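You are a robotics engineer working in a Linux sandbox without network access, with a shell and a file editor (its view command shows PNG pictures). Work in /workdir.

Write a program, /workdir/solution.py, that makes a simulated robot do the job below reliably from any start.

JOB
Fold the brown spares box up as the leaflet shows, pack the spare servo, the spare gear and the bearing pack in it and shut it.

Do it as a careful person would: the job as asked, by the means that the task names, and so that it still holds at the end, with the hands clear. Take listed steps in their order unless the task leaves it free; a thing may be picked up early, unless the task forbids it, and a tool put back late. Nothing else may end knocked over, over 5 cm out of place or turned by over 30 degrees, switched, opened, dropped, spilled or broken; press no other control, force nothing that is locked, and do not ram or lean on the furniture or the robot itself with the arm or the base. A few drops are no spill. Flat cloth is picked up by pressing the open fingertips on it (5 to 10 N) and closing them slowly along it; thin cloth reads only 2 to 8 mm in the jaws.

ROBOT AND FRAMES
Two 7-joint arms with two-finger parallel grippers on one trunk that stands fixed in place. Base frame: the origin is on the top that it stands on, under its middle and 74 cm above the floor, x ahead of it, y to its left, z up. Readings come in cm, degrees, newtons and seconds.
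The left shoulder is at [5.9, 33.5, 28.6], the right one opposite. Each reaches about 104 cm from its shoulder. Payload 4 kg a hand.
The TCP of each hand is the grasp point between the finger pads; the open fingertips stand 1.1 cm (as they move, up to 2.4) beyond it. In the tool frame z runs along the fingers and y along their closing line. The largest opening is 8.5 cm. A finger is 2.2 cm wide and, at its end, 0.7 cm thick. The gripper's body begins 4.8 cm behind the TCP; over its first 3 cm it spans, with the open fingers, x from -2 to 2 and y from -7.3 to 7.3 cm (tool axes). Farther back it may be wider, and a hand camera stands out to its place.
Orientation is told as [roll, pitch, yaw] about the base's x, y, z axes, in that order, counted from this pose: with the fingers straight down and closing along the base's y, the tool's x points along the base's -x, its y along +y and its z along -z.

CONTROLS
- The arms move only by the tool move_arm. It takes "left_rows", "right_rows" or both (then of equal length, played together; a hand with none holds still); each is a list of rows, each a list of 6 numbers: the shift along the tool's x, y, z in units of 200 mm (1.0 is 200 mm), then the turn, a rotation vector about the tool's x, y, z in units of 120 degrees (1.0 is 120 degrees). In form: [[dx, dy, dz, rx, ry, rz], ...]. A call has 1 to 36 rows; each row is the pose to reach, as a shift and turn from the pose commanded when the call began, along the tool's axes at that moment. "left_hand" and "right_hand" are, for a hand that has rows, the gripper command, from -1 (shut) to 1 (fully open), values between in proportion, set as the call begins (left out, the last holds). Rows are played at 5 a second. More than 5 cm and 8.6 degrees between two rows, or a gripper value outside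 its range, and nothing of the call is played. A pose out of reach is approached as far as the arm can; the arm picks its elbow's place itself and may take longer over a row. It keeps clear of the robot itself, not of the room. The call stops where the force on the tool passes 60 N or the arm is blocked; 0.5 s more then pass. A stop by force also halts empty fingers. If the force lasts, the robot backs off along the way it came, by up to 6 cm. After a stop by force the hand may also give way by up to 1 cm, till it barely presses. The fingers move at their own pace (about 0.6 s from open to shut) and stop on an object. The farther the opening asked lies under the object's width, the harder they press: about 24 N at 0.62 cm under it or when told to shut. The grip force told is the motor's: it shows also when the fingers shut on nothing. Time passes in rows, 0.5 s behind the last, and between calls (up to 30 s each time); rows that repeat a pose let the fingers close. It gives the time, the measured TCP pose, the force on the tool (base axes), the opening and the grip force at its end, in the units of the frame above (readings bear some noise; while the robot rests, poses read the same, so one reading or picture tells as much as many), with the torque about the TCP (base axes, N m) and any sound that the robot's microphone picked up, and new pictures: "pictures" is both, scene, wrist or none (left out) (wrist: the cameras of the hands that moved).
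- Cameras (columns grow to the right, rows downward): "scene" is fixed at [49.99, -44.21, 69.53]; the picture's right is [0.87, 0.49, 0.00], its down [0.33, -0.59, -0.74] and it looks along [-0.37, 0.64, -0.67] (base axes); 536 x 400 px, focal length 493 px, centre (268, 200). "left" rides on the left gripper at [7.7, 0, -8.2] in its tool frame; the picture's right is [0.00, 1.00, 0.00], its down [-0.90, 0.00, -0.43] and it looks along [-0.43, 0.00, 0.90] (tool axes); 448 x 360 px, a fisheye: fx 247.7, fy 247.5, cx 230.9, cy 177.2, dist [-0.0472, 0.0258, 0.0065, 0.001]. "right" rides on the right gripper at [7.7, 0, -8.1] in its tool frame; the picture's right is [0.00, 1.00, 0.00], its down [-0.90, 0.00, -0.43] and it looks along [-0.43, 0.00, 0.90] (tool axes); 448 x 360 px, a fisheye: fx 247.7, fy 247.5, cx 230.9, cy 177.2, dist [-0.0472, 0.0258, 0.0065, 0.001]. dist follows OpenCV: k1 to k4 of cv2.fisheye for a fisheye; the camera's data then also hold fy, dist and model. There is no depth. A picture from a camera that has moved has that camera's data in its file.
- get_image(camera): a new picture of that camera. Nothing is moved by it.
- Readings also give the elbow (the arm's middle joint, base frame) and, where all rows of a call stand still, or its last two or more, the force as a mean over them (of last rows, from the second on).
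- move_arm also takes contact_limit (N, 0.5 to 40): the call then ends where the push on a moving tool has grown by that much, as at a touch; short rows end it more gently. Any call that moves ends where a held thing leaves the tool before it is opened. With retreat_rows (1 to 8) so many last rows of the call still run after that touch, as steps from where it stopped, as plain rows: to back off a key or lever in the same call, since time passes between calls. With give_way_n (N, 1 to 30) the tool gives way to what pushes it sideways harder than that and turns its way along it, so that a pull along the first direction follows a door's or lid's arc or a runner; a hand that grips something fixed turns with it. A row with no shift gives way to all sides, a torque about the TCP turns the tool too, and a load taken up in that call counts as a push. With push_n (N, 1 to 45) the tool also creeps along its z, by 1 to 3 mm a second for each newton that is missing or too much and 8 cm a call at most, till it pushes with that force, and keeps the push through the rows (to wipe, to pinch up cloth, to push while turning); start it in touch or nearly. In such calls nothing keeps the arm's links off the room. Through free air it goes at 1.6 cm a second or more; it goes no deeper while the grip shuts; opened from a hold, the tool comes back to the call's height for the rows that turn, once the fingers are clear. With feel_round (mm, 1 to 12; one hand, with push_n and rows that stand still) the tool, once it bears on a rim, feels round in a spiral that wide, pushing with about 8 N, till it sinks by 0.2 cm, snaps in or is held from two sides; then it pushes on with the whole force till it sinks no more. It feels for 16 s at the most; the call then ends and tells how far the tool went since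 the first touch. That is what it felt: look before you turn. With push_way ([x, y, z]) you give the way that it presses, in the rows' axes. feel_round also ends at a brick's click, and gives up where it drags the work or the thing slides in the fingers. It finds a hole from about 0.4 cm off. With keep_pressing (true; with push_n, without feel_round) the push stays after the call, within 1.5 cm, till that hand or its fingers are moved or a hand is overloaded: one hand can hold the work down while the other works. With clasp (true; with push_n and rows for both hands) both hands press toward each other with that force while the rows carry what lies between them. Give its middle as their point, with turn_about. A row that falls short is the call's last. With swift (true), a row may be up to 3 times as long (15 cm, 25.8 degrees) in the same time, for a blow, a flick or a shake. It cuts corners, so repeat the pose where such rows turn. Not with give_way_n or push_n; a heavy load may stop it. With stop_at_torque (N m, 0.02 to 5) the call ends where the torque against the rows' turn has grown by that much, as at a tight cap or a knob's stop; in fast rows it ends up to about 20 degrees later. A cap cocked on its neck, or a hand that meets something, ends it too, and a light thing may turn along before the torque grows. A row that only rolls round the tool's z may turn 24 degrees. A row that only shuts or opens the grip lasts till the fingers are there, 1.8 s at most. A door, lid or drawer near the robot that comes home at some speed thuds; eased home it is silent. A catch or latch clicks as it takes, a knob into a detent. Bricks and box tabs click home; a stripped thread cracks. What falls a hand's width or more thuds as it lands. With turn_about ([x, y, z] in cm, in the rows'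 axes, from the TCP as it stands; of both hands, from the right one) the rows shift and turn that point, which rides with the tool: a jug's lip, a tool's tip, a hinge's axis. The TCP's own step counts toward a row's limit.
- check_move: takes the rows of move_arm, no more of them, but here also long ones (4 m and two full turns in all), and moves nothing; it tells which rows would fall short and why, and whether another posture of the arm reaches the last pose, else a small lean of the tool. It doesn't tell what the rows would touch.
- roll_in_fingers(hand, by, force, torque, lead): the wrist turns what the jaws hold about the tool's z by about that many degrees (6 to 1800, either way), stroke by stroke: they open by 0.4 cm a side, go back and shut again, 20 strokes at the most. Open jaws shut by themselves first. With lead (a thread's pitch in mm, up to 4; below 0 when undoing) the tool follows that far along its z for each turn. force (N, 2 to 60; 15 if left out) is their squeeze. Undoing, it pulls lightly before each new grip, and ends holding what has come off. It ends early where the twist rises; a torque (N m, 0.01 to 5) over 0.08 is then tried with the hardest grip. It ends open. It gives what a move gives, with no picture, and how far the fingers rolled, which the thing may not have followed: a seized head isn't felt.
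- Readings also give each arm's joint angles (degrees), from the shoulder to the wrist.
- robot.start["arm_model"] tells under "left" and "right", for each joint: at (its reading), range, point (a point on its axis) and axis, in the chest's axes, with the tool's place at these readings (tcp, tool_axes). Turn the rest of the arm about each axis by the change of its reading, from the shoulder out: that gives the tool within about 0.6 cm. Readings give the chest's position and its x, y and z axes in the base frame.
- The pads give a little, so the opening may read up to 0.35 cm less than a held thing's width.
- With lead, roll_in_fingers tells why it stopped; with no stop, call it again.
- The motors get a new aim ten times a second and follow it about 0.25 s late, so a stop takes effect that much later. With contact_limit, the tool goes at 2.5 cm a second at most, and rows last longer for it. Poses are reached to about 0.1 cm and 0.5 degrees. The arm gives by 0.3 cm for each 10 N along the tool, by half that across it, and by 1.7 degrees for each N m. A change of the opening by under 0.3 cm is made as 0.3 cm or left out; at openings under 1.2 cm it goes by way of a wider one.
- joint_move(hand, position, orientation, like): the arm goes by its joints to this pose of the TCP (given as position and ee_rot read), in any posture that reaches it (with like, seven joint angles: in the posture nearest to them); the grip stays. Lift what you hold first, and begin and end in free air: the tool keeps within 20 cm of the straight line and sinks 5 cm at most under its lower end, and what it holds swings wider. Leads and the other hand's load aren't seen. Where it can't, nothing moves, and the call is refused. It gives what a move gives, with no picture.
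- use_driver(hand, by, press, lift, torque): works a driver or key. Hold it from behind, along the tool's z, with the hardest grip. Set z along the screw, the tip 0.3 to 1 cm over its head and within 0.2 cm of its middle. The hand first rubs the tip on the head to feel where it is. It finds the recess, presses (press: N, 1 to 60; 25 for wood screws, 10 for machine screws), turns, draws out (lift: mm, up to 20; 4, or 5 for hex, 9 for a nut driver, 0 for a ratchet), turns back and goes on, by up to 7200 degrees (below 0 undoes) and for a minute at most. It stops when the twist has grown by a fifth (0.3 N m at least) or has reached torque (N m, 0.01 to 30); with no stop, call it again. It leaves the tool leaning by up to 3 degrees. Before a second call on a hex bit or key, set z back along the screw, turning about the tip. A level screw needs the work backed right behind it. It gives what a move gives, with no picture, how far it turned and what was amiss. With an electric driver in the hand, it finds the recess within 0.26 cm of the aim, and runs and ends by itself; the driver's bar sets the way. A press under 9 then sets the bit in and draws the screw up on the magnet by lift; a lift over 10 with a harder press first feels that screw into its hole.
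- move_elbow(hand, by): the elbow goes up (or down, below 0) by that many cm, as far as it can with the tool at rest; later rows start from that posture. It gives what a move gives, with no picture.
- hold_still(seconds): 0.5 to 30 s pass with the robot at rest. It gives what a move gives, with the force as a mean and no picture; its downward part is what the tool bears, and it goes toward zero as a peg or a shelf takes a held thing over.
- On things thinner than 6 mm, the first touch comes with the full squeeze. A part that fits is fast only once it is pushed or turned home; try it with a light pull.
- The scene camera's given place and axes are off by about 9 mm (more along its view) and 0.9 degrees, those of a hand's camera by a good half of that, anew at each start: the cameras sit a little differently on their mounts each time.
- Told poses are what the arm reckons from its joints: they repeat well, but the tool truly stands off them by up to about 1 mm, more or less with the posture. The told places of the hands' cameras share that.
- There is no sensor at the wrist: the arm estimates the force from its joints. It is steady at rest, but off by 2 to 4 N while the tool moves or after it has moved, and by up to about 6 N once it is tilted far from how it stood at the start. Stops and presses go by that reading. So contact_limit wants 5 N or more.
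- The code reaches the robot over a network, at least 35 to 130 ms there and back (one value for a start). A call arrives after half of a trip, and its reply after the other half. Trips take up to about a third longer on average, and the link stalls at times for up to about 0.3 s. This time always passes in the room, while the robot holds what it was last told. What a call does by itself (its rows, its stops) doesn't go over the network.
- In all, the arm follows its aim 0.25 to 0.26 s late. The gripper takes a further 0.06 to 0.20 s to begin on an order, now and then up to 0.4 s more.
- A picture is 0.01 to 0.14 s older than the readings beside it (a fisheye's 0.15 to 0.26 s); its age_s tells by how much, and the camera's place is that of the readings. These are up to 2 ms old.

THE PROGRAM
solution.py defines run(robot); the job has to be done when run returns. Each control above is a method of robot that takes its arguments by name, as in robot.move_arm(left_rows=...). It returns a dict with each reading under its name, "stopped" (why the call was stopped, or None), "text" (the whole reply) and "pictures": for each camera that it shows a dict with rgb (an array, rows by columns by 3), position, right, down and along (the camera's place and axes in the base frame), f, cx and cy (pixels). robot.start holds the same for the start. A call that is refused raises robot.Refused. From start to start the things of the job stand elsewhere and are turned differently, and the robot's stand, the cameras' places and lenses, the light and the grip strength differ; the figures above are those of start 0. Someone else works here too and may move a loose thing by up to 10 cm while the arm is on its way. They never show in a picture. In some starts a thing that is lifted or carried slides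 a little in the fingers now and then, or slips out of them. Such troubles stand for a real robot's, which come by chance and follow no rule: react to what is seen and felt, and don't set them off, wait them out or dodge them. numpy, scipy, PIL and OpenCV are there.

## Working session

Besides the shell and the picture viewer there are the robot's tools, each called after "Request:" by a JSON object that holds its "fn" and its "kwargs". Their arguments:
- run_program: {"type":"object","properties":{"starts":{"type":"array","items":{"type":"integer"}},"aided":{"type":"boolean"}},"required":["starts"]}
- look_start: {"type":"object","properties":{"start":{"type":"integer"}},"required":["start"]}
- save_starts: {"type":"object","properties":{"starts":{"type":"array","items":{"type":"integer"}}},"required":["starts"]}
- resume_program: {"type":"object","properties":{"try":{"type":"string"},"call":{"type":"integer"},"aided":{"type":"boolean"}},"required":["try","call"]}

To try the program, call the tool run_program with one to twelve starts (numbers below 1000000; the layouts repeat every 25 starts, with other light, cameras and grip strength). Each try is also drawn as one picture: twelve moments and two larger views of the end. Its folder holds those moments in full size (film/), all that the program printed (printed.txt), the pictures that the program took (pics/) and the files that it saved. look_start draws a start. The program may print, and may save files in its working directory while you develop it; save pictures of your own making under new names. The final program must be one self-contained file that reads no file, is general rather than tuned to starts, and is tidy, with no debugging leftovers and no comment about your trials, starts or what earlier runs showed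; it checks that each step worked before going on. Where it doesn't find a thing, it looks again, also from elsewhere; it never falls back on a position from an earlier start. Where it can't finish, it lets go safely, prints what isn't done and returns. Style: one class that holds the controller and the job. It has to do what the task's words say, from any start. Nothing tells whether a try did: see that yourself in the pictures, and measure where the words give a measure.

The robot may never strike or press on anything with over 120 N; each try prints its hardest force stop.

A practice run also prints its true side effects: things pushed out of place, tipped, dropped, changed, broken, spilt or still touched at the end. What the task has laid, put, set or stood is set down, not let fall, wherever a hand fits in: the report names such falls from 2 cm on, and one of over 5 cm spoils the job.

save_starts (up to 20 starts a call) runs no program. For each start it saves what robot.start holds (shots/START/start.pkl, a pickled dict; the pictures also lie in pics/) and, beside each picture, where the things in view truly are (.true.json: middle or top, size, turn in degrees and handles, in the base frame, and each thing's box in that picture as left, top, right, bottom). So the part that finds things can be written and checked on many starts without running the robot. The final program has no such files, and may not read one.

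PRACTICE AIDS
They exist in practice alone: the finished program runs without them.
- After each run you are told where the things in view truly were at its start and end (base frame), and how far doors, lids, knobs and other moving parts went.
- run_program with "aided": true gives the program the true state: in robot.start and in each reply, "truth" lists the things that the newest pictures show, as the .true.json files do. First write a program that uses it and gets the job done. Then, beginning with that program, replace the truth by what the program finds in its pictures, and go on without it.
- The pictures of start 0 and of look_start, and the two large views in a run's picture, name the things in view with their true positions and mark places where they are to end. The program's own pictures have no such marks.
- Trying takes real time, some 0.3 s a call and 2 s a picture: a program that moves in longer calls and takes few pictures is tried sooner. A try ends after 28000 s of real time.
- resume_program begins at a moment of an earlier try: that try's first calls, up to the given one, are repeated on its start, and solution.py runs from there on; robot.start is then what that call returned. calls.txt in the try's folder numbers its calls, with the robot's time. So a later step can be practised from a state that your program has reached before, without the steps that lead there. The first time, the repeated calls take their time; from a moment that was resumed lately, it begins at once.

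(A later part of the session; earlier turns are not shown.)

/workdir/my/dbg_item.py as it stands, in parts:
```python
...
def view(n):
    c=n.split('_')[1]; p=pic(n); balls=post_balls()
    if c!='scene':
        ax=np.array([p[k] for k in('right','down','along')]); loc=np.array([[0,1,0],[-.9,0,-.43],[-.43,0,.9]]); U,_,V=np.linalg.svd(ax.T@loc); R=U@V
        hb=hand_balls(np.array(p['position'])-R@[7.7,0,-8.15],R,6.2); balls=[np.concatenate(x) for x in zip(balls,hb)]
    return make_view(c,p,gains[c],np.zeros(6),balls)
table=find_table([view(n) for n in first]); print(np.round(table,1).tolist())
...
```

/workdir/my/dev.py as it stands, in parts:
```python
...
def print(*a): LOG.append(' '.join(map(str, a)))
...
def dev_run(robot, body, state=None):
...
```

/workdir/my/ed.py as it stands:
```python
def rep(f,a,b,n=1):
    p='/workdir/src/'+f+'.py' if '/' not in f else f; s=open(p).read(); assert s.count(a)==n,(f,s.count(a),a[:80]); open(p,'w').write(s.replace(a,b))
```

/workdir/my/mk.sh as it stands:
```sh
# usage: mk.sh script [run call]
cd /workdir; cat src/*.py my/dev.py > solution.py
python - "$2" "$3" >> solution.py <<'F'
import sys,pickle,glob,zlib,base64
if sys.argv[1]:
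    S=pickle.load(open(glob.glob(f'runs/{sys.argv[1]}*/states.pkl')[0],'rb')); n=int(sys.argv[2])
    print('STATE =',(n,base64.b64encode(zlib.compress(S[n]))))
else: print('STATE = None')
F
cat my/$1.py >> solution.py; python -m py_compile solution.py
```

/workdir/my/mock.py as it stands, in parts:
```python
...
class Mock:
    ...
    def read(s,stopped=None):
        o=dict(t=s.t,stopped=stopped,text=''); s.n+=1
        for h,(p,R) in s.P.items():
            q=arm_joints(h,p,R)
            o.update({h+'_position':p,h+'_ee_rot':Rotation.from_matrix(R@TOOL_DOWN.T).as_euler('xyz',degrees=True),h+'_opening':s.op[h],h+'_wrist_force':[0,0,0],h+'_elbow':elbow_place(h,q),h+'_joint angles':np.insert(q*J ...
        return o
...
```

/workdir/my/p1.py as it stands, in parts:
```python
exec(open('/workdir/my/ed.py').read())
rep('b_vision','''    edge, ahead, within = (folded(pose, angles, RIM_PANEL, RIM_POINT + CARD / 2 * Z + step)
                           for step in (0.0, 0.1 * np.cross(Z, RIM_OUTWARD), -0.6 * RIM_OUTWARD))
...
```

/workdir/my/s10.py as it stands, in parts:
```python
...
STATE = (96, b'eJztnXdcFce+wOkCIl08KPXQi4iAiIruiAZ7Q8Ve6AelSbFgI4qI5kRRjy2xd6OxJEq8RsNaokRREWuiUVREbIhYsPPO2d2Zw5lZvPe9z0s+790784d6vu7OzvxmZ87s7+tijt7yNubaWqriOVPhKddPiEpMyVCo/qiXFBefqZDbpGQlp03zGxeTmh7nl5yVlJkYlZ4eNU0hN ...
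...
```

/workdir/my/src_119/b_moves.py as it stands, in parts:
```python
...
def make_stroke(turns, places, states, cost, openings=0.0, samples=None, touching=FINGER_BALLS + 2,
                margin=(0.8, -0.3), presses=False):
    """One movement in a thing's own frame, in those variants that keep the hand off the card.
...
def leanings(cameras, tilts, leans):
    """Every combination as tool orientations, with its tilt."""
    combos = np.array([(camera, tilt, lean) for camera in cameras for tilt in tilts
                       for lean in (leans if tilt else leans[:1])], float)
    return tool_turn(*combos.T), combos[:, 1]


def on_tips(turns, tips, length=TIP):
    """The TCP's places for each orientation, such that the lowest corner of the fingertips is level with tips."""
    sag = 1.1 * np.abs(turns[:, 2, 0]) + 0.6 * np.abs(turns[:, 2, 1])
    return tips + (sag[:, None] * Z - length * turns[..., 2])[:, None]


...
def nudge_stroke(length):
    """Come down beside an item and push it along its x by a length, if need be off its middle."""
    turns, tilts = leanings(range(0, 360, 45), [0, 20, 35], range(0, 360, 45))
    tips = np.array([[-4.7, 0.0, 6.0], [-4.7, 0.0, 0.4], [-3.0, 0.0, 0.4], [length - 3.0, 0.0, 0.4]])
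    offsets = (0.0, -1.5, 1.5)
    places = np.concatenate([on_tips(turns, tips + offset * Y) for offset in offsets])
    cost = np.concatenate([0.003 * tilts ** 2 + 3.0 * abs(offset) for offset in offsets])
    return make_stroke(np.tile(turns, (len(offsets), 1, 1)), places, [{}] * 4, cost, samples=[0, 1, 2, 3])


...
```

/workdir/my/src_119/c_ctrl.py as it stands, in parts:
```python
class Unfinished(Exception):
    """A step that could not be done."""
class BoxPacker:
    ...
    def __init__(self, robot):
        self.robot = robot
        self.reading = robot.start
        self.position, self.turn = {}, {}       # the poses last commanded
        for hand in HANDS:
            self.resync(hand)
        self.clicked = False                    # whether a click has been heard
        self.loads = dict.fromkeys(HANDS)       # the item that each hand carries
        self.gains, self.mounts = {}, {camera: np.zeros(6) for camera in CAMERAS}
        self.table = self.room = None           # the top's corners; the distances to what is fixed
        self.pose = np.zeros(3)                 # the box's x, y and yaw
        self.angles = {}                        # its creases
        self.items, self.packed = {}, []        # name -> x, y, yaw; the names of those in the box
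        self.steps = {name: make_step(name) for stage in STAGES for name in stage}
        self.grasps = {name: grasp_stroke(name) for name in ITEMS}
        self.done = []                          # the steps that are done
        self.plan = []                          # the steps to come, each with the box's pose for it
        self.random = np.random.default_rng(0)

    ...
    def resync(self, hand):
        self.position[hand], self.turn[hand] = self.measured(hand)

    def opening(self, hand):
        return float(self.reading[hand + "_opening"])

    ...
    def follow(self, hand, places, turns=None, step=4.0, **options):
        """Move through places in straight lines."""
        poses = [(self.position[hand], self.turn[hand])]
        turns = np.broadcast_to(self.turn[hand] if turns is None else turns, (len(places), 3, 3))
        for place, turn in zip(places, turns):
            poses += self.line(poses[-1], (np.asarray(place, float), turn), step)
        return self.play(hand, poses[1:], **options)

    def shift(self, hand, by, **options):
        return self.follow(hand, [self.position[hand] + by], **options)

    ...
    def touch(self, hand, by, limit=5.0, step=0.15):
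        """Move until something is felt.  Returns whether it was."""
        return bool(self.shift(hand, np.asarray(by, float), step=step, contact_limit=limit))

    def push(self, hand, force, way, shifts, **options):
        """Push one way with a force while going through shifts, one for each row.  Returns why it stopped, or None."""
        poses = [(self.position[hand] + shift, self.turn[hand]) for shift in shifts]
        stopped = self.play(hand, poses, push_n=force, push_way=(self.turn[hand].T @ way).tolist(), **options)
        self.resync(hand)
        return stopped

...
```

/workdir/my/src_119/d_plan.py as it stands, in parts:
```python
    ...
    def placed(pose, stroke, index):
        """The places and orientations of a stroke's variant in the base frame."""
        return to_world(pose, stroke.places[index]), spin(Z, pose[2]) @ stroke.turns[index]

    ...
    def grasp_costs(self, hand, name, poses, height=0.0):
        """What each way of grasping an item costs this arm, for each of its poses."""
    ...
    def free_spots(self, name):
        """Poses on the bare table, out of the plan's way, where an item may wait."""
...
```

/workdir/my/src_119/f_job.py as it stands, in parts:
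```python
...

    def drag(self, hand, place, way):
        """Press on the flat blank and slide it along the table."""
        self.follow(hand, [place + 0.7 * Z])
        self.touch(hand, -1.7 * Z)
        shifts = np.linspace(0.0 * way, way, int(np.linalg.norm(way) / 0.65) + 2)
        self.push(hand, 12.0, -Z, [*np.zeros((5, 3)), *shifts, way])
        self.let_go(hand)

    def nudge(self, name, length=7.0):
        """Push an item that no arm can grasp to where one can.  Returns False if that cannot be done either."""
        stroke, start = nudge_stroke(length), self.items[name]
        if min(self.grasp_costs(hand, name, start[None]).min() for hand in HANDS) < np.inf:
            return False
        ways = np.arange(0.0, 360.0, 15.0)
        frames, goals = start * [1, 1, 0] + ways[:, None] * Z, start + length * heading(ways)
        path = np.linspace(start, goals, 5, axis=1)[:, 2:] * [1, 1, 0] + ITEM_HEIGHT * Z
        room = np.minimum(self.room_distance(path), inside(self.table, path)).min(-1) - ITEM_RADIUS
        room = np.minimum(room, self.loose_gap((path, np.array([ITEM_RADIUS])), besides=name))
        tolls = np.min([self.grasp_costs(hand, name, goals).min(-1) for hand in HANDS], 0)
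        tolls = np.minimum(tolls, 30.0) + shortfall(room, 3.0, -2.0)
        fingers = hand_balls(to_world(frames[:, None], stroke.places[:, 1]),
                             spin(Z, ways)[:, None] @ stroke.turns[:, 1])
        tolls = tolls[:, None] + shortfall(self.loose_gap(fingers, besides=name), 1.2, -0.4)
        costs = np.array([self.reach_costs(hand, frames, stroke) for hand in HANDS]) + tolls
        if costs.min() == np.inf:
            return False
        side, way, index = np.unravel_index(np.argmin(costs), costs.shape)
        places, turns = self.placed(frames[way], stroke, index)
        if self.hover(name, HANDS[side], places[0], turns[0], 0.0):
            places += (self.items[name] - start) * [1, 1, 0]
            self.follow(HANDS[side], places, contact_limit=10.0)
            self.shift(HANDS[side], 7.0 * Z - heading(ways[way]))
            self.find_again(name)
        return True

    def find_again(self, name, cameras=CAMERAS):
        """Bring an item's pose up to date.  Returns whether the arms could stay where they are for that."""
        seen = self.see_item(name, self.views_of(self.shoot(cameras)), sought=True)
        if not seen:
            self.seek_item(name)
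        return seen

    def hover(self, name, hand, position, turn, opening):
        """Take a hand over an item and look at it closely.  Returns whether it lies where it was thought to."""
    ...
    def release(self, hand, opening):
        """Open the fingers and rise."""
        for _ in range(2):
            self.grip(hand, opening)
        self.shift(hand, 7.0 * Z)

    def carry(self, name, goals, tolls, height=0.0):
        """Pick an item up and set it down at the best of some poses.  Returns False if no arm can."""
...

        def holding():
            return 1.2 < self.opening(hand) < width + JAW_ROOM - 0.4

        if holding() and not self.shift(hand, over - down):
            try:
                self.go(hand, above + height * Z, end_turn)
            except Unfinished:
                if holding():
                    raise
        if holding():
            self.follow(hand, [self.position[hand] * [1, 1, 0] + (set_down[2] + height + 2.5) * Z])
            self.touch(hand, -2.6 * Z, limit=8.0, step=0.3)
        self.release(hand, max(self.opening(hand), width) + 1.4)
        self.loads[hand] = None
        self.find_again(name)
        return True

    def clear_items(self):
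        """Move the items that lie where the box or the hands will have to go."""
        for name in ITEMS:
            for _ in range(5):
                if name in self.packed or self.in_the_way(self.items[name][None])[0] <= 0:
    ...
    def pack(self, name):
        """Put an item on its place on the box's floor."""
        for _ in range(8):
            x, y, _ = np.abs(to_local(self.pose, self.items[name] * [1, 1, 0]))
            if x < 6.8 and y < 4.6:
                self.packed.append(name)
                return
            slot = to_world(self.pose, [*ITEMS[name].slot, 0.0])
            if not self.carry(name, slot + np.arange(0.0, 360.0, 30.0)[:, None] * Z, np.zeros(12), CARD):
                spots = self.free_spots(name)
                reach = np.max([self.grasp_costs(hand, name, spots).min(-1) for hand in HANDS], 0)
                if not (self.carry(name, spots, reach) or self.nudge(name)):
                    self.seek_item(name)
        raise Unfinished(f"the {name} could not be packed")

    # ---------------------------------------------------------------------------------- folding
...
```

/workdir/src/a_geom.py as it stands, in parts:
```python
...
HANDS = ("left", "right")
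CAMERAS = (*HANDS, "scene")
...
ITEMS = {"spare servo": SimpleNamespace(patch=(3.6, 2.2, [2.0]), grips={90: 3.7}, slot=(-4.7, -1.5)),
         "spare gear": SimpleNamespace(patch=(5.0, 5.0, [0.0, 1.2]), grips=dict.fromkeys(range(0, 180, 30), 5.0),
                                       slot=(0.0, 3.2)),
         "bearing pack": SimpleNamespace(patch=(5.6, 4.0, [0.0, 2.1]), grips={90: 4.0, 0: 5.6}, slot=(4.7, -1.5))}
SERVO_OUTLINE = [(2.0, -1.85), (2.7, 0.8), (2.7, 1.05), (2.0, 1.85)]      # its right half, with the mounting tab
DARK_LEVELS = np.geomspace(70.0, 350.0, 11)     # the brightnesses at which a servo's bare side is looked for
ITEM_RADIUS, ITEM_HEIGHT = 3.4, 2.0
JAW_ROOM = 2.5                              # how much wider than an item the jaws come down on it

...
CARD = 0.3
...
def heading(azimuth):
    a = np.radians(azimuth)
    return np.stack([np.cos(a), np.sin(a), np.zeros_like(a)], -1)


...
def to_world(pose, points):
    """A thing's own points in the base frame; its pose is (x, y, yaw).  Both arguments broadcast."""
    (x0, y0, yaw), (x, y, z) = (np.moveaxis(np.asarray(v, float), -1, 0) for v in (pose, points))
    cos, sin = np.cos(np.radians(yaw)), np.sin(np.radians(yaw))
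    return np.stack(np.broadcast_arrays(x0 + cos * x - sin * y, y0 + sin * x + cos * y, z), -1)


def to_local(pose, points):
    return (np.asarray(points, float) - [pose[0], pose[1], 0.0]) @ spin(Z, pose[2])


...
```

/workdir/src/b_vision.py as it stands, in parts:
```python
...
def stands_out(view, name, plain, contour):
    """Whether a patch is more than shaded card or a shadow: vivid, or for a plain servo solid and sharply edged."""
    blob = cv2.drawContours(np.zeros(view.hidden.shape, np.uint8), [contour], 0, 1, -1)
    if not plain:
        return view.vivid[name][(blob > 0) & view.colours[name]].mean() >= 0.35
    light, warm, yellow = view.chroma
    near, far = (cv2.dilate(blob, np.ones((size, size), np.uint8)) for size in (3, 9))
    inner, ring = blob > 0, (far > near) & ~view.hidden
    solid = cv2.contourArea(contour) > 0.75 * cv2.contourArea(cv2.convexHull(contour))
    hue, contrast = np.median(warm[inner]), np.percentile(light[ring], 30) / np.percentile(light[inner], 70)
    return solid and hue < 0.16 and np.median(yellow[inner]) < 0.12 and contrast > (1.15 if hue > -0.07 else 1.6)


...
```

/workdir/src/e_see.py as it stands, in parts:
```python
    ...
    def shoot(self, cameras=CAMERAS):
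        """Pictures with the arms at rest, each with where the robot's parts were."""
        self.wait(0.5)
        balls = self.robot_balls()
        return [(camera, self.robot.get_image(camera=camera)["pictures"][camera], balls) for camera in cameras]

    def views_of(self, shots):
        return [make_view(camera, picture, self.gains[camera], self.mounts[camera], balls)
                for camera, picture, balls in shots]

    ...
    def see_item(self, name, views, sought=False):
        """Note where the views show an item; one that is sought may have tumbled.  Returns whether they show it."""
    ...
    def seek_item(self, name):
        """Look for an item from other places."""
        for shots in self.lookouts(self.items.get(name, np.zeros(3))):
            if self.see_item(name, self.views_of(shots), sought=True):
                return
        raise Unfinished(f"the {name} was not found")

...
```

```bash
cd /workdir && python - <<'F'
exec(open('/workdir/my/ed.py').read())
rep('b_vision','''    hue, contrast = np.median(warm[inner]), np.percentile(light[ring], 30) / np.percentile(light[inner], 70)
    return solid and hue < 0.16 and np.median(yellow[inner]) < 0.12 and contrast > (1.15 if hue > -0.07 else 1.6)
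''','''    contrast = np.percentile(light[ring], 30) / np.percentile(light[inner], 70)
    grey = -0.07 < np.median(warm[inner]) < 0.15 and np.median(yellow[inner]) < 0.12
    on_table = view.colours["table"][ring].mean() > 0.8 and np.median(warm[inner]) > -0.03
    return solid and (contrast > 1.15 or on_table if grey else contrast > 1.6 and np.median(light[inner]) < 100)
''')
rep('b_vision','''vivid, or for a plain servo solid and sharply edged."""''','''vivid or, for a plain servo, grey or black."""''')
rep('a_geom','np.geomspace(70.0, 350.0, 11)     #','np.geomspace(70.0, 480.0, 13)     #')
rep('b_moves','''    """Come down beside an item and push it along its x by a length, if need be off its middle."""
    turns, tilts = leanings(range(0, 360, 45), [0, 20, 35], range(0, 360, 45))
    tips = np.array([[-4.7, 0.0, 6.0], [-4.7, 0.0, 0.4], [-3.0, 0.0, 0.4], [length - 3.0, 0.0, 0.4]])
    offsets = (0.0, -1.5, 1.5)
    places = np.concatenate([on_tips(turns, tips + offset * Y) for offset in offsets])
    cost = np.concatenate([0.003 * tilts ** 2 + 3.0 * abs(offset) for offset in offsets])
    return make_stroke(np.tile(turns, (len(offsets), 1, 1)), places, [{}] * 4, cost, samples=[0, 1, 2, 3])
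''','''    """Slide an item along its x by a length: push it from behind, if need be off its middle, or draw it by its top.

    The variants that draw it are marked `on_top`.  They are planned from TOP_LEAD along their way, since
    the fingers have room over an item even where that lies against a wall.
    """
    turns, tilts = leanings(range(0, 360, 45), [0, 20, 35], range(0, 360, 45))
    behind = np.array([[-4.7, 0.0, 6.0], [-4.7, 0.0, 0.4], [-3.0, 0.0, 0.4], [length - 3.0, 0.0, 0.4]])
    on_top = np.array([[TOP_LEAD, 0, 6.0], [TOP_LEAD, 0, 0], [4.5, 0, 0], [length, 0, 0]]) + [0.5, 0.0, ITEM_HEIGHT]
    paths = ((behind, 0.0), (behind - 1.5 * Y, 4.5), (behind + 1.5 * Y, 4.5), (on_top, 2.0))
    stroke = make_stroke(np.tile(turns, (len(paths), 1, 1)), np.concatenate([on_tips(turns, tips) for tips, _ in paths]),
                         [{}] * 4, np.concatenate([0.003 * tilts ** 2 + toll for _, toll in paths]), samples=[0, 1, 2, 3])
    stroke.on_top = np.repeat([tips is on_top for tips, _ in paths], len(turns))
    return stroke
''')
rep('b_moves','''    stroke = make_stroke(np.tile(turns, (len(paths), 1, 1)), np.concatenate([on_tips(turns, tips) for tips, _ in paths]),
                         [{}] * 4, np.concatenate([0.003 * tilts ** 2 + toll for _, toll in paths]), samples=[0, 1, 2, 3])
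''','''    places = np.concatenate([on_tips(turns, tips) for tips, _ in paths])
    cost = np.concatenate([0.003 * tilts ** 2 + toll for _, toll in paths])
    stroke = make_stroke(np.tile(turns, (len(paths), 1, 1)), places, [{}] * 4, cost, samples=[0, 1, 2, 3])
''')
rep('a_geom','''JAW_ROOM = 2.5 ''','''TOP_LEAD = 2.5                              # how far along its way the drawing of an item is first checked
JAW_ROOM = 2.5 ''')
rep('f_job','''    def drag(self, hand, place, way):
        """Press on the flat blank and slide it along the table."""
        self.follow(hand, [place + 0.7 * Z])
        self.touch(hand, -1.7 * Z)
        shifts = np.linspace(0.0 * way, way, int(np.linalg.norm(way) / 0.65) + 2)
        self.push(hand, 12.0, -Z,''','''    def drag(self, hand, place, way, force=12.0, clearance=0.7):
        """Come down from a clearance, press on the flat blank or an item, and slide it along the table."""
        self.follow(hand, [place + clearance * Z])
        self.touch(hand, -(clearance + 1.0) * Z)
        shifts = np.linspace(0.0 * way, way, int(np.linalg.norm(way) / 0.65) + 2)
        self.push(hand, force, -Z,''')
rep('f_job','''"""Push an item that no arm can grasp to where one can.  Returns False if that cannot be done either."""''','''"""Slide an item that no arm can grasp to where one can.  Returns False if that cannot be done either."""''')
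rep('f_job','''        places, turns = self.placed(frames[way], stroke, index)
        if self.hover(name, HANDS[side], places[0], turns[0], 0.0):
            places += (self.items[name] - start) * [1, 1, 0]
            self.follow(HANDS[side], places, contact_limit=10.0)
            self.shift(HANDS[side], 7.0 * Z - heading(ways[way]))
            self.find_again(name)
''','''        hand, ahead, (places, turns) = HANDS[side], heading(ways[way]), self.placed(frames[way], stroke, index)
        if self.hover(name, hand, places[0], turns[0], 0.0):
            places += (self.items[name] - start) * [1, 1, 0]
            if stroke.on_top[index]:
                self.drag(hand, places[1] - TOP_LEAD * ahead, length * ahead, force=8.0, clearance=4.0)
            else:
                self.follow(hand, places, contact_limit=10.0)
                self.shift(hand, 7.0 * Z - ahead)
            self.find_again(name)
''')
rep('f_job','''        if holding():
            self.follow(hand, [self.position[hand] * [1, 1, 0] + (set_down[2] + height + 2.5) * Z])
            self.touch(hand, -2.6 * Z, limit=8.0, step=0.3)
        self.release(hand, max(self.opening(hand), width) + 1.4)
        self.loads[hand] = None
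        self.find_again(name)
        return True
''','''        if holding():
            self.follow(hand, [self.position[hand] * [1, 1, 0] + (set_down[2] + height + 2.5) * Z])
        if holding():
            self.touch(hand, -2.6 * Z, limit=8.0, step=0.3)
        self.slipped[name] = not holding()
        self.items[name] = goal + (self.position[hand] - set_down) * [1, 1, 0]
        self.release(hand, max(self.opening(hand), width) + 1.4)
        self.loads[hand] = None
        if self.slipped[name]:
            self.find_again(name)
        else:
            self.see_item(name, self.views_of(self.shoot()))
        return True
''')
rep('f_job','''        """Put an item on its place on the box's floor."""
        for _ in range(8):
            x, y, _ = np.abs(to_local(self.pose, self.items[name] * [1, 1, 0]))
            if x < 6.8 and y < 4.6:
                self.packed.append(name)
                return
            slot = to_world(self.pose, [*ITEMS[name].slot, 0.0])
            if not self.carry(name, slot + np.arange(0.0, 360.0, 30.0)[:, None] * Z, np.zeros(12), CARD):
                spots = self.free_spots(name)
                reach = np.max([self.grasp_costs(hand, name, spots).min(-1) for hand in HANDS], 0)
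                if not (self.carry(name, spots, reach) or self.nudge(name)):
                    self.seek_item(name)
        raise Unfinished(f"the {name} could not be packed")
''','''        """Put an item on its place on the box's floor; one that has slipped in is taken up and set down anew."""
        def within(x, y):
            return (np.abs(to_local(self.pose, self.items[name] * [1, 1, 0]))[:2] < [x, y]).all()

        for _ in range(10):
            if within(6.8, 4.6) and not self.slipped[name]:
                break
            slot = to_world(self.pose, [*ITEMS[name].slot, 0.0])
            if not self.carry(name, slot + np.arange(0.0, 360.0, 30.0)[:, None] * Z, np.zeros(12), CARD):
                spots = self.free_spots(name)
                reach = np.max([self.grasp_costs(hand, name, spots).min(-1) for hand in HANDS], 0)
                if not (self.carry(name, spots, reach) or self.nudge(name)):
                    self.seek_item(name)
        if not within(8.5, 6.5):
            raise Unfinished(f"the {name} could not be packed")
        self.packed.append(name)
''')
rep('c_ctrl','''        self.gains, self.mounts =''','''        self.slipped = dict.fromkeys(ITEMS, False)      # whether an item last left the fingers by itself
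        self.gains, self.mounts =''')
F
awk 'length > 120' src/*.py; python my/ev_plain.py 1 2>&1 | tail -7 | cut -c1-110
cat > my/z6.py <<'F'
def body(s):
    s.pose = np.array([33.6, 30.5, 177.0]); s.plan[0].pose = s.pose.copy(); s.plan[0].cost = 20.0; s.plan[0].legs = []
    for h in HANDS: s.resync(h)
    s.mounts = {c: np.zeros(6) for c in CAMERAS}; s.gains = {c: np.array(g) for c, g in GAINS.items()}
    s.items['spare servo'] = np.array([54.0, 19.0, 0.0]); s.slipped['spare servo'] = True
    s.find_again('spare servo'); print('found', s.items['spare servo']); s.pack('spare servo')
def run(robot): dev_run(robot, body, STATE)
F
sed -i "s/^ims=\[\]/print('GAINS =',{c:g.round(3).tolist() for c,g in gains.items()},file=open('\/workdir\/my\/gains.txt','w'))\nims=[]/" my/dbg_item.py; python my/dbg_item.py | cut -c1-100 | tail -9; cat my/gains.txt >> my/z6.py; sh my/mk.sh z6 116_start870020 793; grep -n get_image runs/119_start5245/calls.txt | sed -n '/^6[5-9][0-9]\|^7[01]/p' | awk '{printf "%s ", $1}'
```

```text
0 25 table 16 / 17 ('err', array([0.32, 0.51]), 'yaw', array([1., 2., 7.]))
0 25 box 9 / 21 ('err', array([1.21, 1.72]), 'yaw', array([35., 39., 43.]))
25 45 table 59 / 59 ('err', array([0.3 , 0.52]), 'yaw', array([2., 3., 6.]))
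25 45 box 3 / 7 ('err', array([1.42, 1.71]), 'yaw', array([68., 74., 78.]))
45 99 table 26 / 26 ('err', array([0.38, 0.59]), 'yaw', array([2., 4., 5.]))
views 4029 with false 321 scene 33
690_left [([60.2, 21.4, 316.7], np.float64(0.3)), ([60.3, 21.5, 117.8], np.float64(0.36)), ([60.3, 2
698_left [([60.2, 21.0, 323.7], np.float64(0.28)), ([60.2, 21.0, 322.7], np.float64(0.26)), ([60.3, 
707_right [([59.7, 21.1, -37.3], np.float64(0.11)), ([59.7, 21.1, -38.1], np.float64(0.11)), ([59.7,
714_left [([60.2, 21.3, 314.3], np.float64(0.31)), ([60.2, 21.4, -37.5], np.float64(0.27)), ([60.2, 
724_left [([60.1, 20.9, 324.9], np.float64(0.28)), ([60.2, 21.0, 316.6], np.float64(0.27)), ([60.2, 
740_scene [([50.0, -19.1, 203.6], np.float64(0.78))]
748_left [([62.3, 22.1, 312.3], np.float64(0.26)), ([62.5, 22.2, 128.6], np.float64(0.34))]
759_left [([62.2, 21.6, 307.9], np.float64(0.33)), ([62.4, 21.6, 144.2], np.float64(0.34)), ([62.5, 
765_left [([62.4, 22.9, 37.6], np.float64(0.36)), ([62.5, 23.2, 39.5], np.float64(0.46))]
654:654 658:658 662:662 671:671 678:678 682:682 687:687 701:701 702:702 703:703 711:711 716:716 
```

Request:
{"fn": "resume_program", "kwargs": {"try": "119_start5245", "call": 645, "aided": true}}

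```text
start 5245: the program ran to its end; ended at 1381 s after 112 calls; force stops 0; side effects: none; picture: runs/120_start5245/film.png
truly, at the start (base frame, cm): brown spares box middle [12.4, -15.0, 0.2], turned 177.0 degrees; spare servo middle [15.4, 21.7, 1.0], turned 127.0 degrees; brown spares box inside top [12.4, -15.1, 0.3], turned 177.0 degrees; spare gear middle [1.0, 9.4, 1.0], turned 35.0 degrees; bearing pack middle [16.9, -56.8, 1.1], turned 1.0 degrees; box leaflet middle [41.5, -22.0, 13.3], turned -103.0 degrees; brown spares box left front ear middle [25.0, -5.4, 0.2], turned to -0.0 degrees (shut 90.0, open 0.0); brown spares box left side middle [24.5, -15.6, 0.2], turned to 0.0 degrees (shut 90.0, open 0.0); brown spares box left lid wing middle [22.3, -35.5, 0.2], turned to 0.0 degrees (shut 90.0, open 0.0); brown spares box left back ear middle [23.9, -25.6, 0.2], turned to 0.0 degrees (shut 90.0, open 0.0)
truly, at the end (base frame, cm): brown spares box middle [33.6, 30.5, 0.2], turned 177.0 degrees; spare servo middle [38.1, 31.8, 1.3], turned -25.0 degrees; brown spares box inside top [33.6, 30.4, 0.3], turned 177.0 degrees; spare gear middle [2.0, -54.1, 1.0], turned -144.0 degrees; bearing pack middle [16.9, -56.8, 1.1], turned 1.0 degrees; brown spares box left side middle [43.2, 30.0, 2.6], turned to 89.8 degrees (shut 90.0, open 0.0); brown spares box wall top middle [34.0, 37.9, 5.0], turned to 89.2 degrees (shut 90.0, open 0.0); brown spares box inner wall middle [34.0, 37.5, 2.6], turned to 89.9 degrees (shut 90.0, open 0.0); brown spares box front wall middle [34.0, 38.2, 2.6], turned to 89.4 degrees (shut 90.0, open 0.0); brown spares box left back ear middle [40.1, 23.0, 2.6], turned to 93.2 degrees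 (shut 90.0, open 0.0); brown spares box back wall middle [33.1, 20.9, 1.6], turned to 35.5 degrees (shut 90.0, open 0.0); brown spares box right back ear middle [26.2, 23.7, 2.6], turned to 92.2 degrees (shut 90.0, open 0.0); brown spares box right side middle [23.9, 31.1, 2.6], turned to 89.1 degrees (shut 90.0, open 0.0); brown spares box left lid wing middle [41.7, 13.4, 8.8], turned to 94.4 degrees (shut 90.0, open 0.0); brown spares box lid middle [32.6, 13.1, 7.1], turned to -0.1 degrees (shut 90.0, open 0.0); brown spares box right lid wing middle [23.6, 14.5, 8.8], turned to 93.2 degrees (shut 90.0, open 0.0)
truly, parts that move: brown spares box left front ear turns from 90 (shut) to 0 (open) degrees: -0 at the start, -9.9 to 158.3 on the way, 89.6 at the end; brown spares box left side turns from 90 (shut) to 0 (open) degrees: 0 at the start, 0 to 139.3 on the way, 89.8 at the end; brown spares box left lid wing turns from 90 (shut) to 0 (open) degrees: 0 at the start, 0 to 157.6 on the way, 94.4 at the end; brown spares box left back ear turns from 90 (shut) to 0 (open) degrees: 0 at the start, -9.9 to 158.1 on the way, 93.2 at the end; brown spares box inner wall turns from 90 (shut) to 0 (open) degrees: 0 at the start, -0.3 to 125.1 on the way, 89.9 at the end; brown spares box wall top turns from 90 (shut) to 0 (open) degrees: -0 at the start, -0 to 91 on the way, 89.2 at the end; brown spares box front wall turns from 90 (shut) to 0 (open) degrees: -0 at the start, -0 to 91.3 on the way, 89.4 at the end; brown spares box right front ear turns from 90 (shut) to 0 (open) degrees: -0 at the start, -4.5 to 153.4 on the way, 89.6 at the end
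FINISHED
```

```bash
cd /workdir && cut -c1-170 runs/120_start5245/log.txt | head -30
```

```text
found [ 60.3  21.3 -66. ]
== 797 pack spare servo
  carry 4 spare servo [ 60.  21. -66.] -> [ 60.3  21.3 -66. ] False ([60.0, 21.5, 1.0], 180)
  carry 4 spare servo [ 60.  21. -66.] -> [ 60.3  21.3 -66. ] False ([60.0, 21.5, 1.0], 180)
  posture 7 left 17 bend 29.6 True 1.8s 0
  NOTE hover 10 spare servo [ 60.3  21.3 -66. ] [ 61.2  19.8 -42.7]
  NOTE nudge 10 spare servo [ 60.  21. -66.] -> [ 61.2  19.8 -42.7] True ([60.0, 21.5, 1.0], 180)
  carry 10 spare servo [ 61.  20. -43.] -> [ 61.2  19.8 -42.7] False ([60.0, 21.5, 1.0], 180)
  carry 10 spare servo [ 61.  20. -43.] -> [ 61.2  19.8 -42.7] False ([60.0, 21.5, 1.0], 180)
  posture 14 left 16 bend 15.1 True 1.5s 1
  NOTE hover 17 spare servo [ 61.2  19.8 -42.7] [ 60.   20.9 -36.3]
  NOTE nudge 17 spare servo [ 61.  20. -43.] -> [ 60.   20.9 -36.3] True ([60.0, 21.5, 1.0], 180)
  carry 17 spare servo [ 60.  21. -36.] -> [ 60.   20.9 -36.3] False ([60.0, 21.5, 1.0], 180)
  carry 17 spare servo [ 60.  21. -36.] -> [ 60.   20.9 -36.3] False ([60.0, 21.5, 1.0], 180)
  posture 19 left 22 bend 25.5 True 1.8s 2
  NOTE seek 26 spare servo
  NOTE hover 34 spare servo [ 60.   20.9 -36.3] [ 60.3  21.4 -62. ]
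  NOTE nudge 34 spare servo [ 60.  21. -36.] -> [ 60.3  21.4 -62. ] True ([60.0, 21.5, 1.0], 180)
  carry 34 spare servo [ 60.  21. -62.] -> [ 60.3  21.4 -62. ] False ([60.0, 21.5, 1.0], 180)
  carry 34 spare servo [ 60.  21. -62.] -> [ 60.3  21.4 -62. ] False ([60.0, 21.5, 1.0], 180)
  posture 36 left 22 bend 39.4 True 1.8s 0
  NOTE seek 41 spare servo
  NOTE hover 45 spare servo [ 60.3  21.4 -62. ] [ 60.2  21.3 -37.9]
  NOTE nudge 45 spare servo [ 60.  21. -62.] -> [ 60.2  21.3 -37.9] True ([60.0, 21.5, 1.0], 180)
  carry 45 spare servo [ 60.  21. -38.] -> [ 60.2  21.3 -37.9] False ([60.0, 21.5, 1.0], 180)
  carry 45 spare servo [ 60.  21. -38.] -> [ 60.2  21.3 -37.9] False ([60.0, 21.5, 1.0], 180)
  NOTE hover 49 spare servo [ 60.2  21.3 -37.9] [ 61.2  20.  -42.5]
  NOTE nudge 49 spare servo [ 60.  21. -38.] -> [ 61.2  20.  -42.5] True ([60.0, 21.5, 1.0], 180)
  carry 49 spare servo [ 61.  20. -42.] -> [ 61.2  20.  -42.5] False ([60.0, 21.5, 1.0], 180)
  carry 49 spare servo [ 61.  20. -42.] -> [ 61.2  20.  -42.5] False ([60.0, 21.5, 1.0], 180)
```

View /workdir/my/m.png

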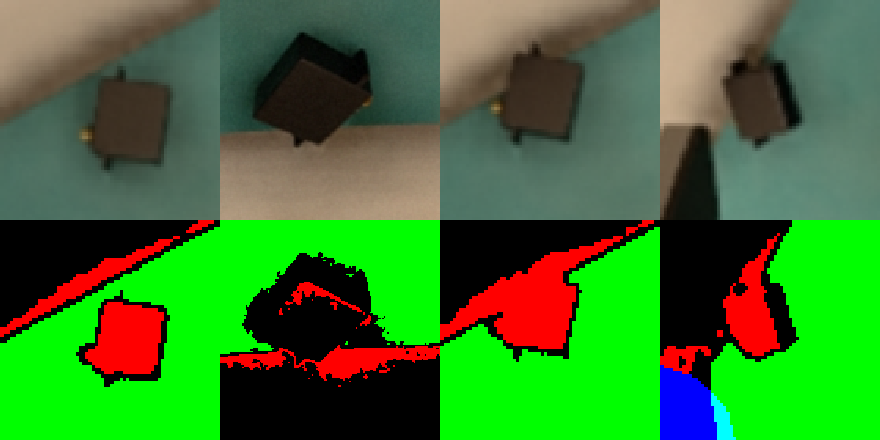

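```bash
cd /workdir; ls; wc -l src/*.py; cat my/mk.sh; diff -r src my/src_119 | head -400
```

```text
__pycache__
my
pics
runs
shots
solution.py
src
start0
   319 src/a_geom.py
   313 src/b_moves.py
   480 src/b_vision.py
   323 src/c_ctrl.py
   180 src/d_plan.py
   163 src/e_see.py
   451 src/f_job.py
    26 src/g_end.py
  2255 total
# usage: mk.sh script [run call]
cd /workdir; cat src/*.py my/dev.py > solution.py
python - "$2" "$3" >> solution.py <<'F'
import sys,pickle,glob,zlib,base64
if sys.argv[1]:
    S=pickle.load(open(glob.glob(f'runs/{sys.argv[1]}*/states.pkl')[0],'rb')); n=int(sys.argv[2])
    print('STATE =',(n,base64.b64encode(zlib.compress(S[n]))))
else: print('STATE = None')
F
cat my/$1.py >> solution.py; python -m py_compile solution.py
diff -r src/a_geom.py my/src_119/a_geom.py
53d52
< DARK_LEVELS = np.geomspace(70.0, 480.0, 13)     # the brightnesses at which a servo's bare side is looked for
55d53
< TOP_LEAD = 2.5                              # how far along its way the drawing of an item is first checked
diff -r src/b_moves.py my/src_119/b_moves.py
262,266c262
<     """Slide an item along its x by a length: push it from behind, if need be off its middle, or draw it by its top.
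< 
<     The variants that draw it are marked `on_top`.  They are planned from TOP_LEAD along their way, since
<     the fingers have room over an item even where that lies against a wall.
<     """
---
>     """Come down beside an item and push it along its x by a length, if need be off its middle."""
268,275c264,268
<     behind = np.array([[-4.7, 0.0, 6.0], [-4.7, 0.0, 0.4], [-3.0, 0.0, 0.4], [length - 3.0, 0.0, 0.4]])
<     on_top = np.array([[TOP_LEAD, 0, 6.0], [TOP_LEAD, 0, 0], [4.5, 0, 0], [length, 0, 0]]) + [0.5, 0.0, ITEM_HEIGHT]
<     paths = ((behind, 0.0), (behind - 1.5 * Y, 4.5), (behind + 1.5 * Y, 4.5), (on_top, 2.0))
<     places = np.concatenate([on_tips(turns, tips) for tips, _ in paths])
<     cost = np.concatenate([0.003 * tilts ** 2 + toll for _, toll in paths])
<     stroke = make_stroke(np.tile(turns, (len(paths), 1, 1)), places, [{}] * 4, cost, samples=[0, 1, 2, 3])
<     stroke.on_top = np.repeat([tips is on_top for tips, _ in paths], len(turns))
<     return stroke
---
>     tips = np.array([[-4.7, 0.0, 6.0], [-4.7, 0.0, 0.4], [-3.0, 0.0, 0.4], [length - 3.0, 0.0, 0.4]])
>     offsets = (0.0, -1.5, 1.5)
>     places = np.concatenate([on_tips(turns, tips + offset * Y) for offset in offsets])
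>     cost = np.concatenate([0.003 * tilts ** 2 + 3.0 * abs(offset) for offset in offsets])
>     return make_stroke(np.tile(turns, (len(offsets), 1, 1)), places, [{}] * 4, cost, samples=[0, 1, 2, 3])
diff -r src/b_vision.py my/src_119/b_vision.py
38c38
<     light, warm, yellow = view.chroma = chroma(rgb)
---
>     light, warm, yellow = chroma(rgb)
45c45,46
<                          "bearing pack": (yellow > 0.21) & (warm > 0.02) & (warm < 0.25) & (light > 110)})
---
>                          "bearing pack": (yellow > 0.21) & (warm > 0.02) & (warm < 0.25) & (light > 110),
>                          "grey": (warm < 0.08) & ((warm > -0.025) & (yellow < 0.055) | (light < 125)) & ~view.hidden})
408,409c409,410
< def item_corners(name, plain):
<     """The corners of the coloured part of an item, or of all of a servo that is plain, without its label."""
---
> def item_corners(name, tumbled):
>     """The corners of the coloured part of an item, or of all of a servo that has tumbled."""
413c414
<     elif plain:
---
>     elif name == "spare servo" and tumbled:
420,446d420
< def patches(view, name, plain):
<     """The outlines of the patches that have an item's colour; those of a plain servo are dark and not teal."""
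<     light, warm, _ = view.chroma
<     masks = [view.colours[name]]
<     if plain:
<         masks = [(light < level * np.where(warm > -0.04, 1.0, 0.6)) & ~view.hidden for level in DARK_LEVELS]
<     for mask in masks:
<         closed = cv2.morphologyEx(mask.astype(np.uint8), cv2.MORPH_CLOSE, np.ones((3, 3), np.uint8))
<         yield from (contour for contour in cv2.findContours(closed, cv2.RETR_LIST, cv2.CHAIN_APPROX_NONE)[0]
<                     if len(contour) > 5 and cv2.contourArea(contour, oriented=True) <= 0)
< 
< 
< def stands_out(view, name, plain, contour):
<     """Whether a patch is more than shaded card or a shadow: vivid or, for a plain servo, grey or black."""
<     blob = cv2.drawContours(np.zeros(view.hidden.shape, np.uint8), [contour], 0, 1, -1)
<     if not plain:
<         return view.vivid[name][(blob > 0) & view.colours[name]].mean() >= 0.35
<     light, warm, yellow = view.chroma
<     near, far = (cv2.dilate(blob, np.ones((size, size), np.uint8)) for size in (3, 9))
<     inner, ring = blob > 0, (far > near) & ~view.hidden
<     solid = cv2.contourArea(contour) > 0.75 * cv2.contourArea(cv2.convexHull(contour))
<     contrast = np.percentile(light[ring], 30) / np.percentile(light[inner], 70)
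<     grey = -0.07 < np.median(warm[inner]) < 0.15 and np.median(yellow[inner]) < 0.12
<     on_table = view.colours["table"][ring].mean() > 0.8 and np.median(warm[inner]) > -0.03
<     return solid and (contrast > 1.15 or on_table if grey else contrast > 1.6 and np.median(light[inner]) < 100)
< 
< 
452,453c426
<     plain = tumbled and name == "spare servo"
<     directions, corners = heading(np.arange(0.0, 360.0, 15.0))[:, :2], item_corners(name, plain)
---
>     directions, corners = heading(np.arange(0.0, 360.0, 15.0))[:, :2], item_corners(name, tumbled)
454a428
>     plain = tumbled and name == "spare servo"
455a430,431
>         colour = view.colours[name] | (view.colours["grey"] & plain)
>         mask = cv2.morphologyEx(colour.astype(np.uint8), cv2.MORPH_CLOSE, np.ones((3, 3), np.uint8))
457c433
<         for contour in patches(view, name, plain):
---
>         for contour in cv2.findContours(mask, cv2.RETR_EXTERNAL, cv2.CHAIN_APPROX_NONE)[0]:
464,465c440,448
<             astray = distance > 2.6 * (view.position[2] - 1.0) or inside(table, top.mean(0)) < -1.0 * tumbled
<             if cut or covered or astray or not 0.4 < area < 3.0 or not stands_out(view, name, plain, contour):
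---
>             astray = distance > 2.6 * (view.position[2] - 1.0) or inside(table, top.mean(0)) < 0
>             if cut or covered or astray or not 0.4 < area < 3.0:
>                 continue
>             blob = cv2.drawContours(np.zeros_like(mask), [contour], 0, 1, -1)
>             if plain:
>                 ring = (cv2.dilate(blob, np.ones((7, 7), np.uint8)) > blob) & ~view.hidden
>                 if (view.colours["table"] | view.colours["card"])[ring].mean() < 0.7 or colour[blob > 0].mean() < 0.7:
>                     continue
>             elif view.vivid[name][(blob > 0) & colour].mean() < 0.35:
diff -r src/c_ctrl.py my/src_119/c_ctrl.py
18d17
<         self.slipped = dict.fromkeys(ITEMS, False)      # whether an item last left the fingers by itself
diff -r src/e_see.py my/src_119/e_see.py
108,112d107
<     def tumbled_sightings(self, name, views):
<         """Where the views show an item that may have tumbled; a drawing on the leaflet does not count."""
<         return [(pose, doubt) for view in views for pose, doubt in sightings([view], name, self.table, tumbled=True)
<                 if self.room_distance(np.linspace([*pose[:2], ITEM_HEIGHT], view.position, 40)).min() > -2.0]
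< 
117c112
<             found = self.tumbled_sightings(name, views)
---
>             found = list(sightings(views, name, self.table, tumbled=True))
diff -r src/f_job.py my/src_119/f_job.py
47,50c47,50
<     def drag(self, hand, place, way, force=12.0, clearance=0.7):
<         """Come down from a clearance, press on the flat blank or an item, and slide it along the table."""
<         self.follow(hand, [place + clearance * Z])
<         self.touch(hand, -(clearance + 1.0) * Z)
---
>     def drag(self, hand, place, way):
>         """Press on the flat blank and slide it along the table."""
>         self.follow(hand, [place + 0.7 * Z])
>         self.touch(hand, -1.7 * Z)
52c52
<         self.push(hand, force, -Z, [*np.zeros((5, 3)), *shifts, way])
---
>         self.push(hand, 12.0, -Z, [*np.zeros((5, 3)), *shifts, way])
56c56
<         """Slide an item that no arm can grasp to where one can.  Returns False if that cannot be done either."""
---
>         """Push an item that no arm can grasp to where one can.  Returns False if that cannot be done either."""
74,75c74,75
<         hand, ahead, (places, turns) = HANDS[side], heading(ways[way]), self.placed(frames[way], stroke, index)
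<         if self.hover(name, hand, places[0], turns[0], 0.0):
---
>         places, turns = self.placed(frames[way], stroke, index)
>         if self.hover(name, HANDS[side], places[0], turns[0], 0.0):
77,81c77,78
<             if stroke.on_top[index]:
<                 self.drag(hand, places[1] - TOP_LEAD * ahead, length * ahead, force=8.0, clearance=4.0)
<             else:
<                 self.follow(hand, places, contact_limit=10.0)
<                 self.shift(hand, 7.0 * Z - ahead)
---
>             self.follow(HANDS[side], places, contact_limit=10.0)
>             self.shift(HANDS[side], 7.0 * Z - heading(ways[way]))
145d141
<         if holding():
147,148d142
<         self.slipped[name] = not holding()
<         self.items[name] = goal + (self.position[hand] - set_down) * [1, 1, 0]
151,154c145
<         if self.slipped[name]:
<             self.find_again(name)
<         else:
<             self.see_item(name, self.views_of(self.shoot()))
---
>         self.find_again(name)
169,175c160,165
<         """Put an item on its place on the box's floor; one that has slipped in is taken up and set down anew."""
<         def within(x, y):
<             return (np.abs(to_local(self.pose, self.items[name] * [1, 1, 0]))[:2] < [x, y]).all()
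< 
<         for _ in range(10):
<             if within(6.8, 4.6) and not self.slipped[name]:
<                 break
---
>         """Put an item on its place on the box's floor."""
>         for _ in range(8):
>             x, y, _ = np.abs(to_local(self.pose, self.items[name] * [1, 1, 0]))
>             if x < 6.8 and y < 4.6:
>                 self.packed.append(name)
>                 return
182,184c172
<         if not within(8.5, 6.5):
<             raise Unfinished(f"the {name} could not be packed")
<         self.packed.append(name)
---
>         raise Unfinished(f"the {name} could not be packed")
```

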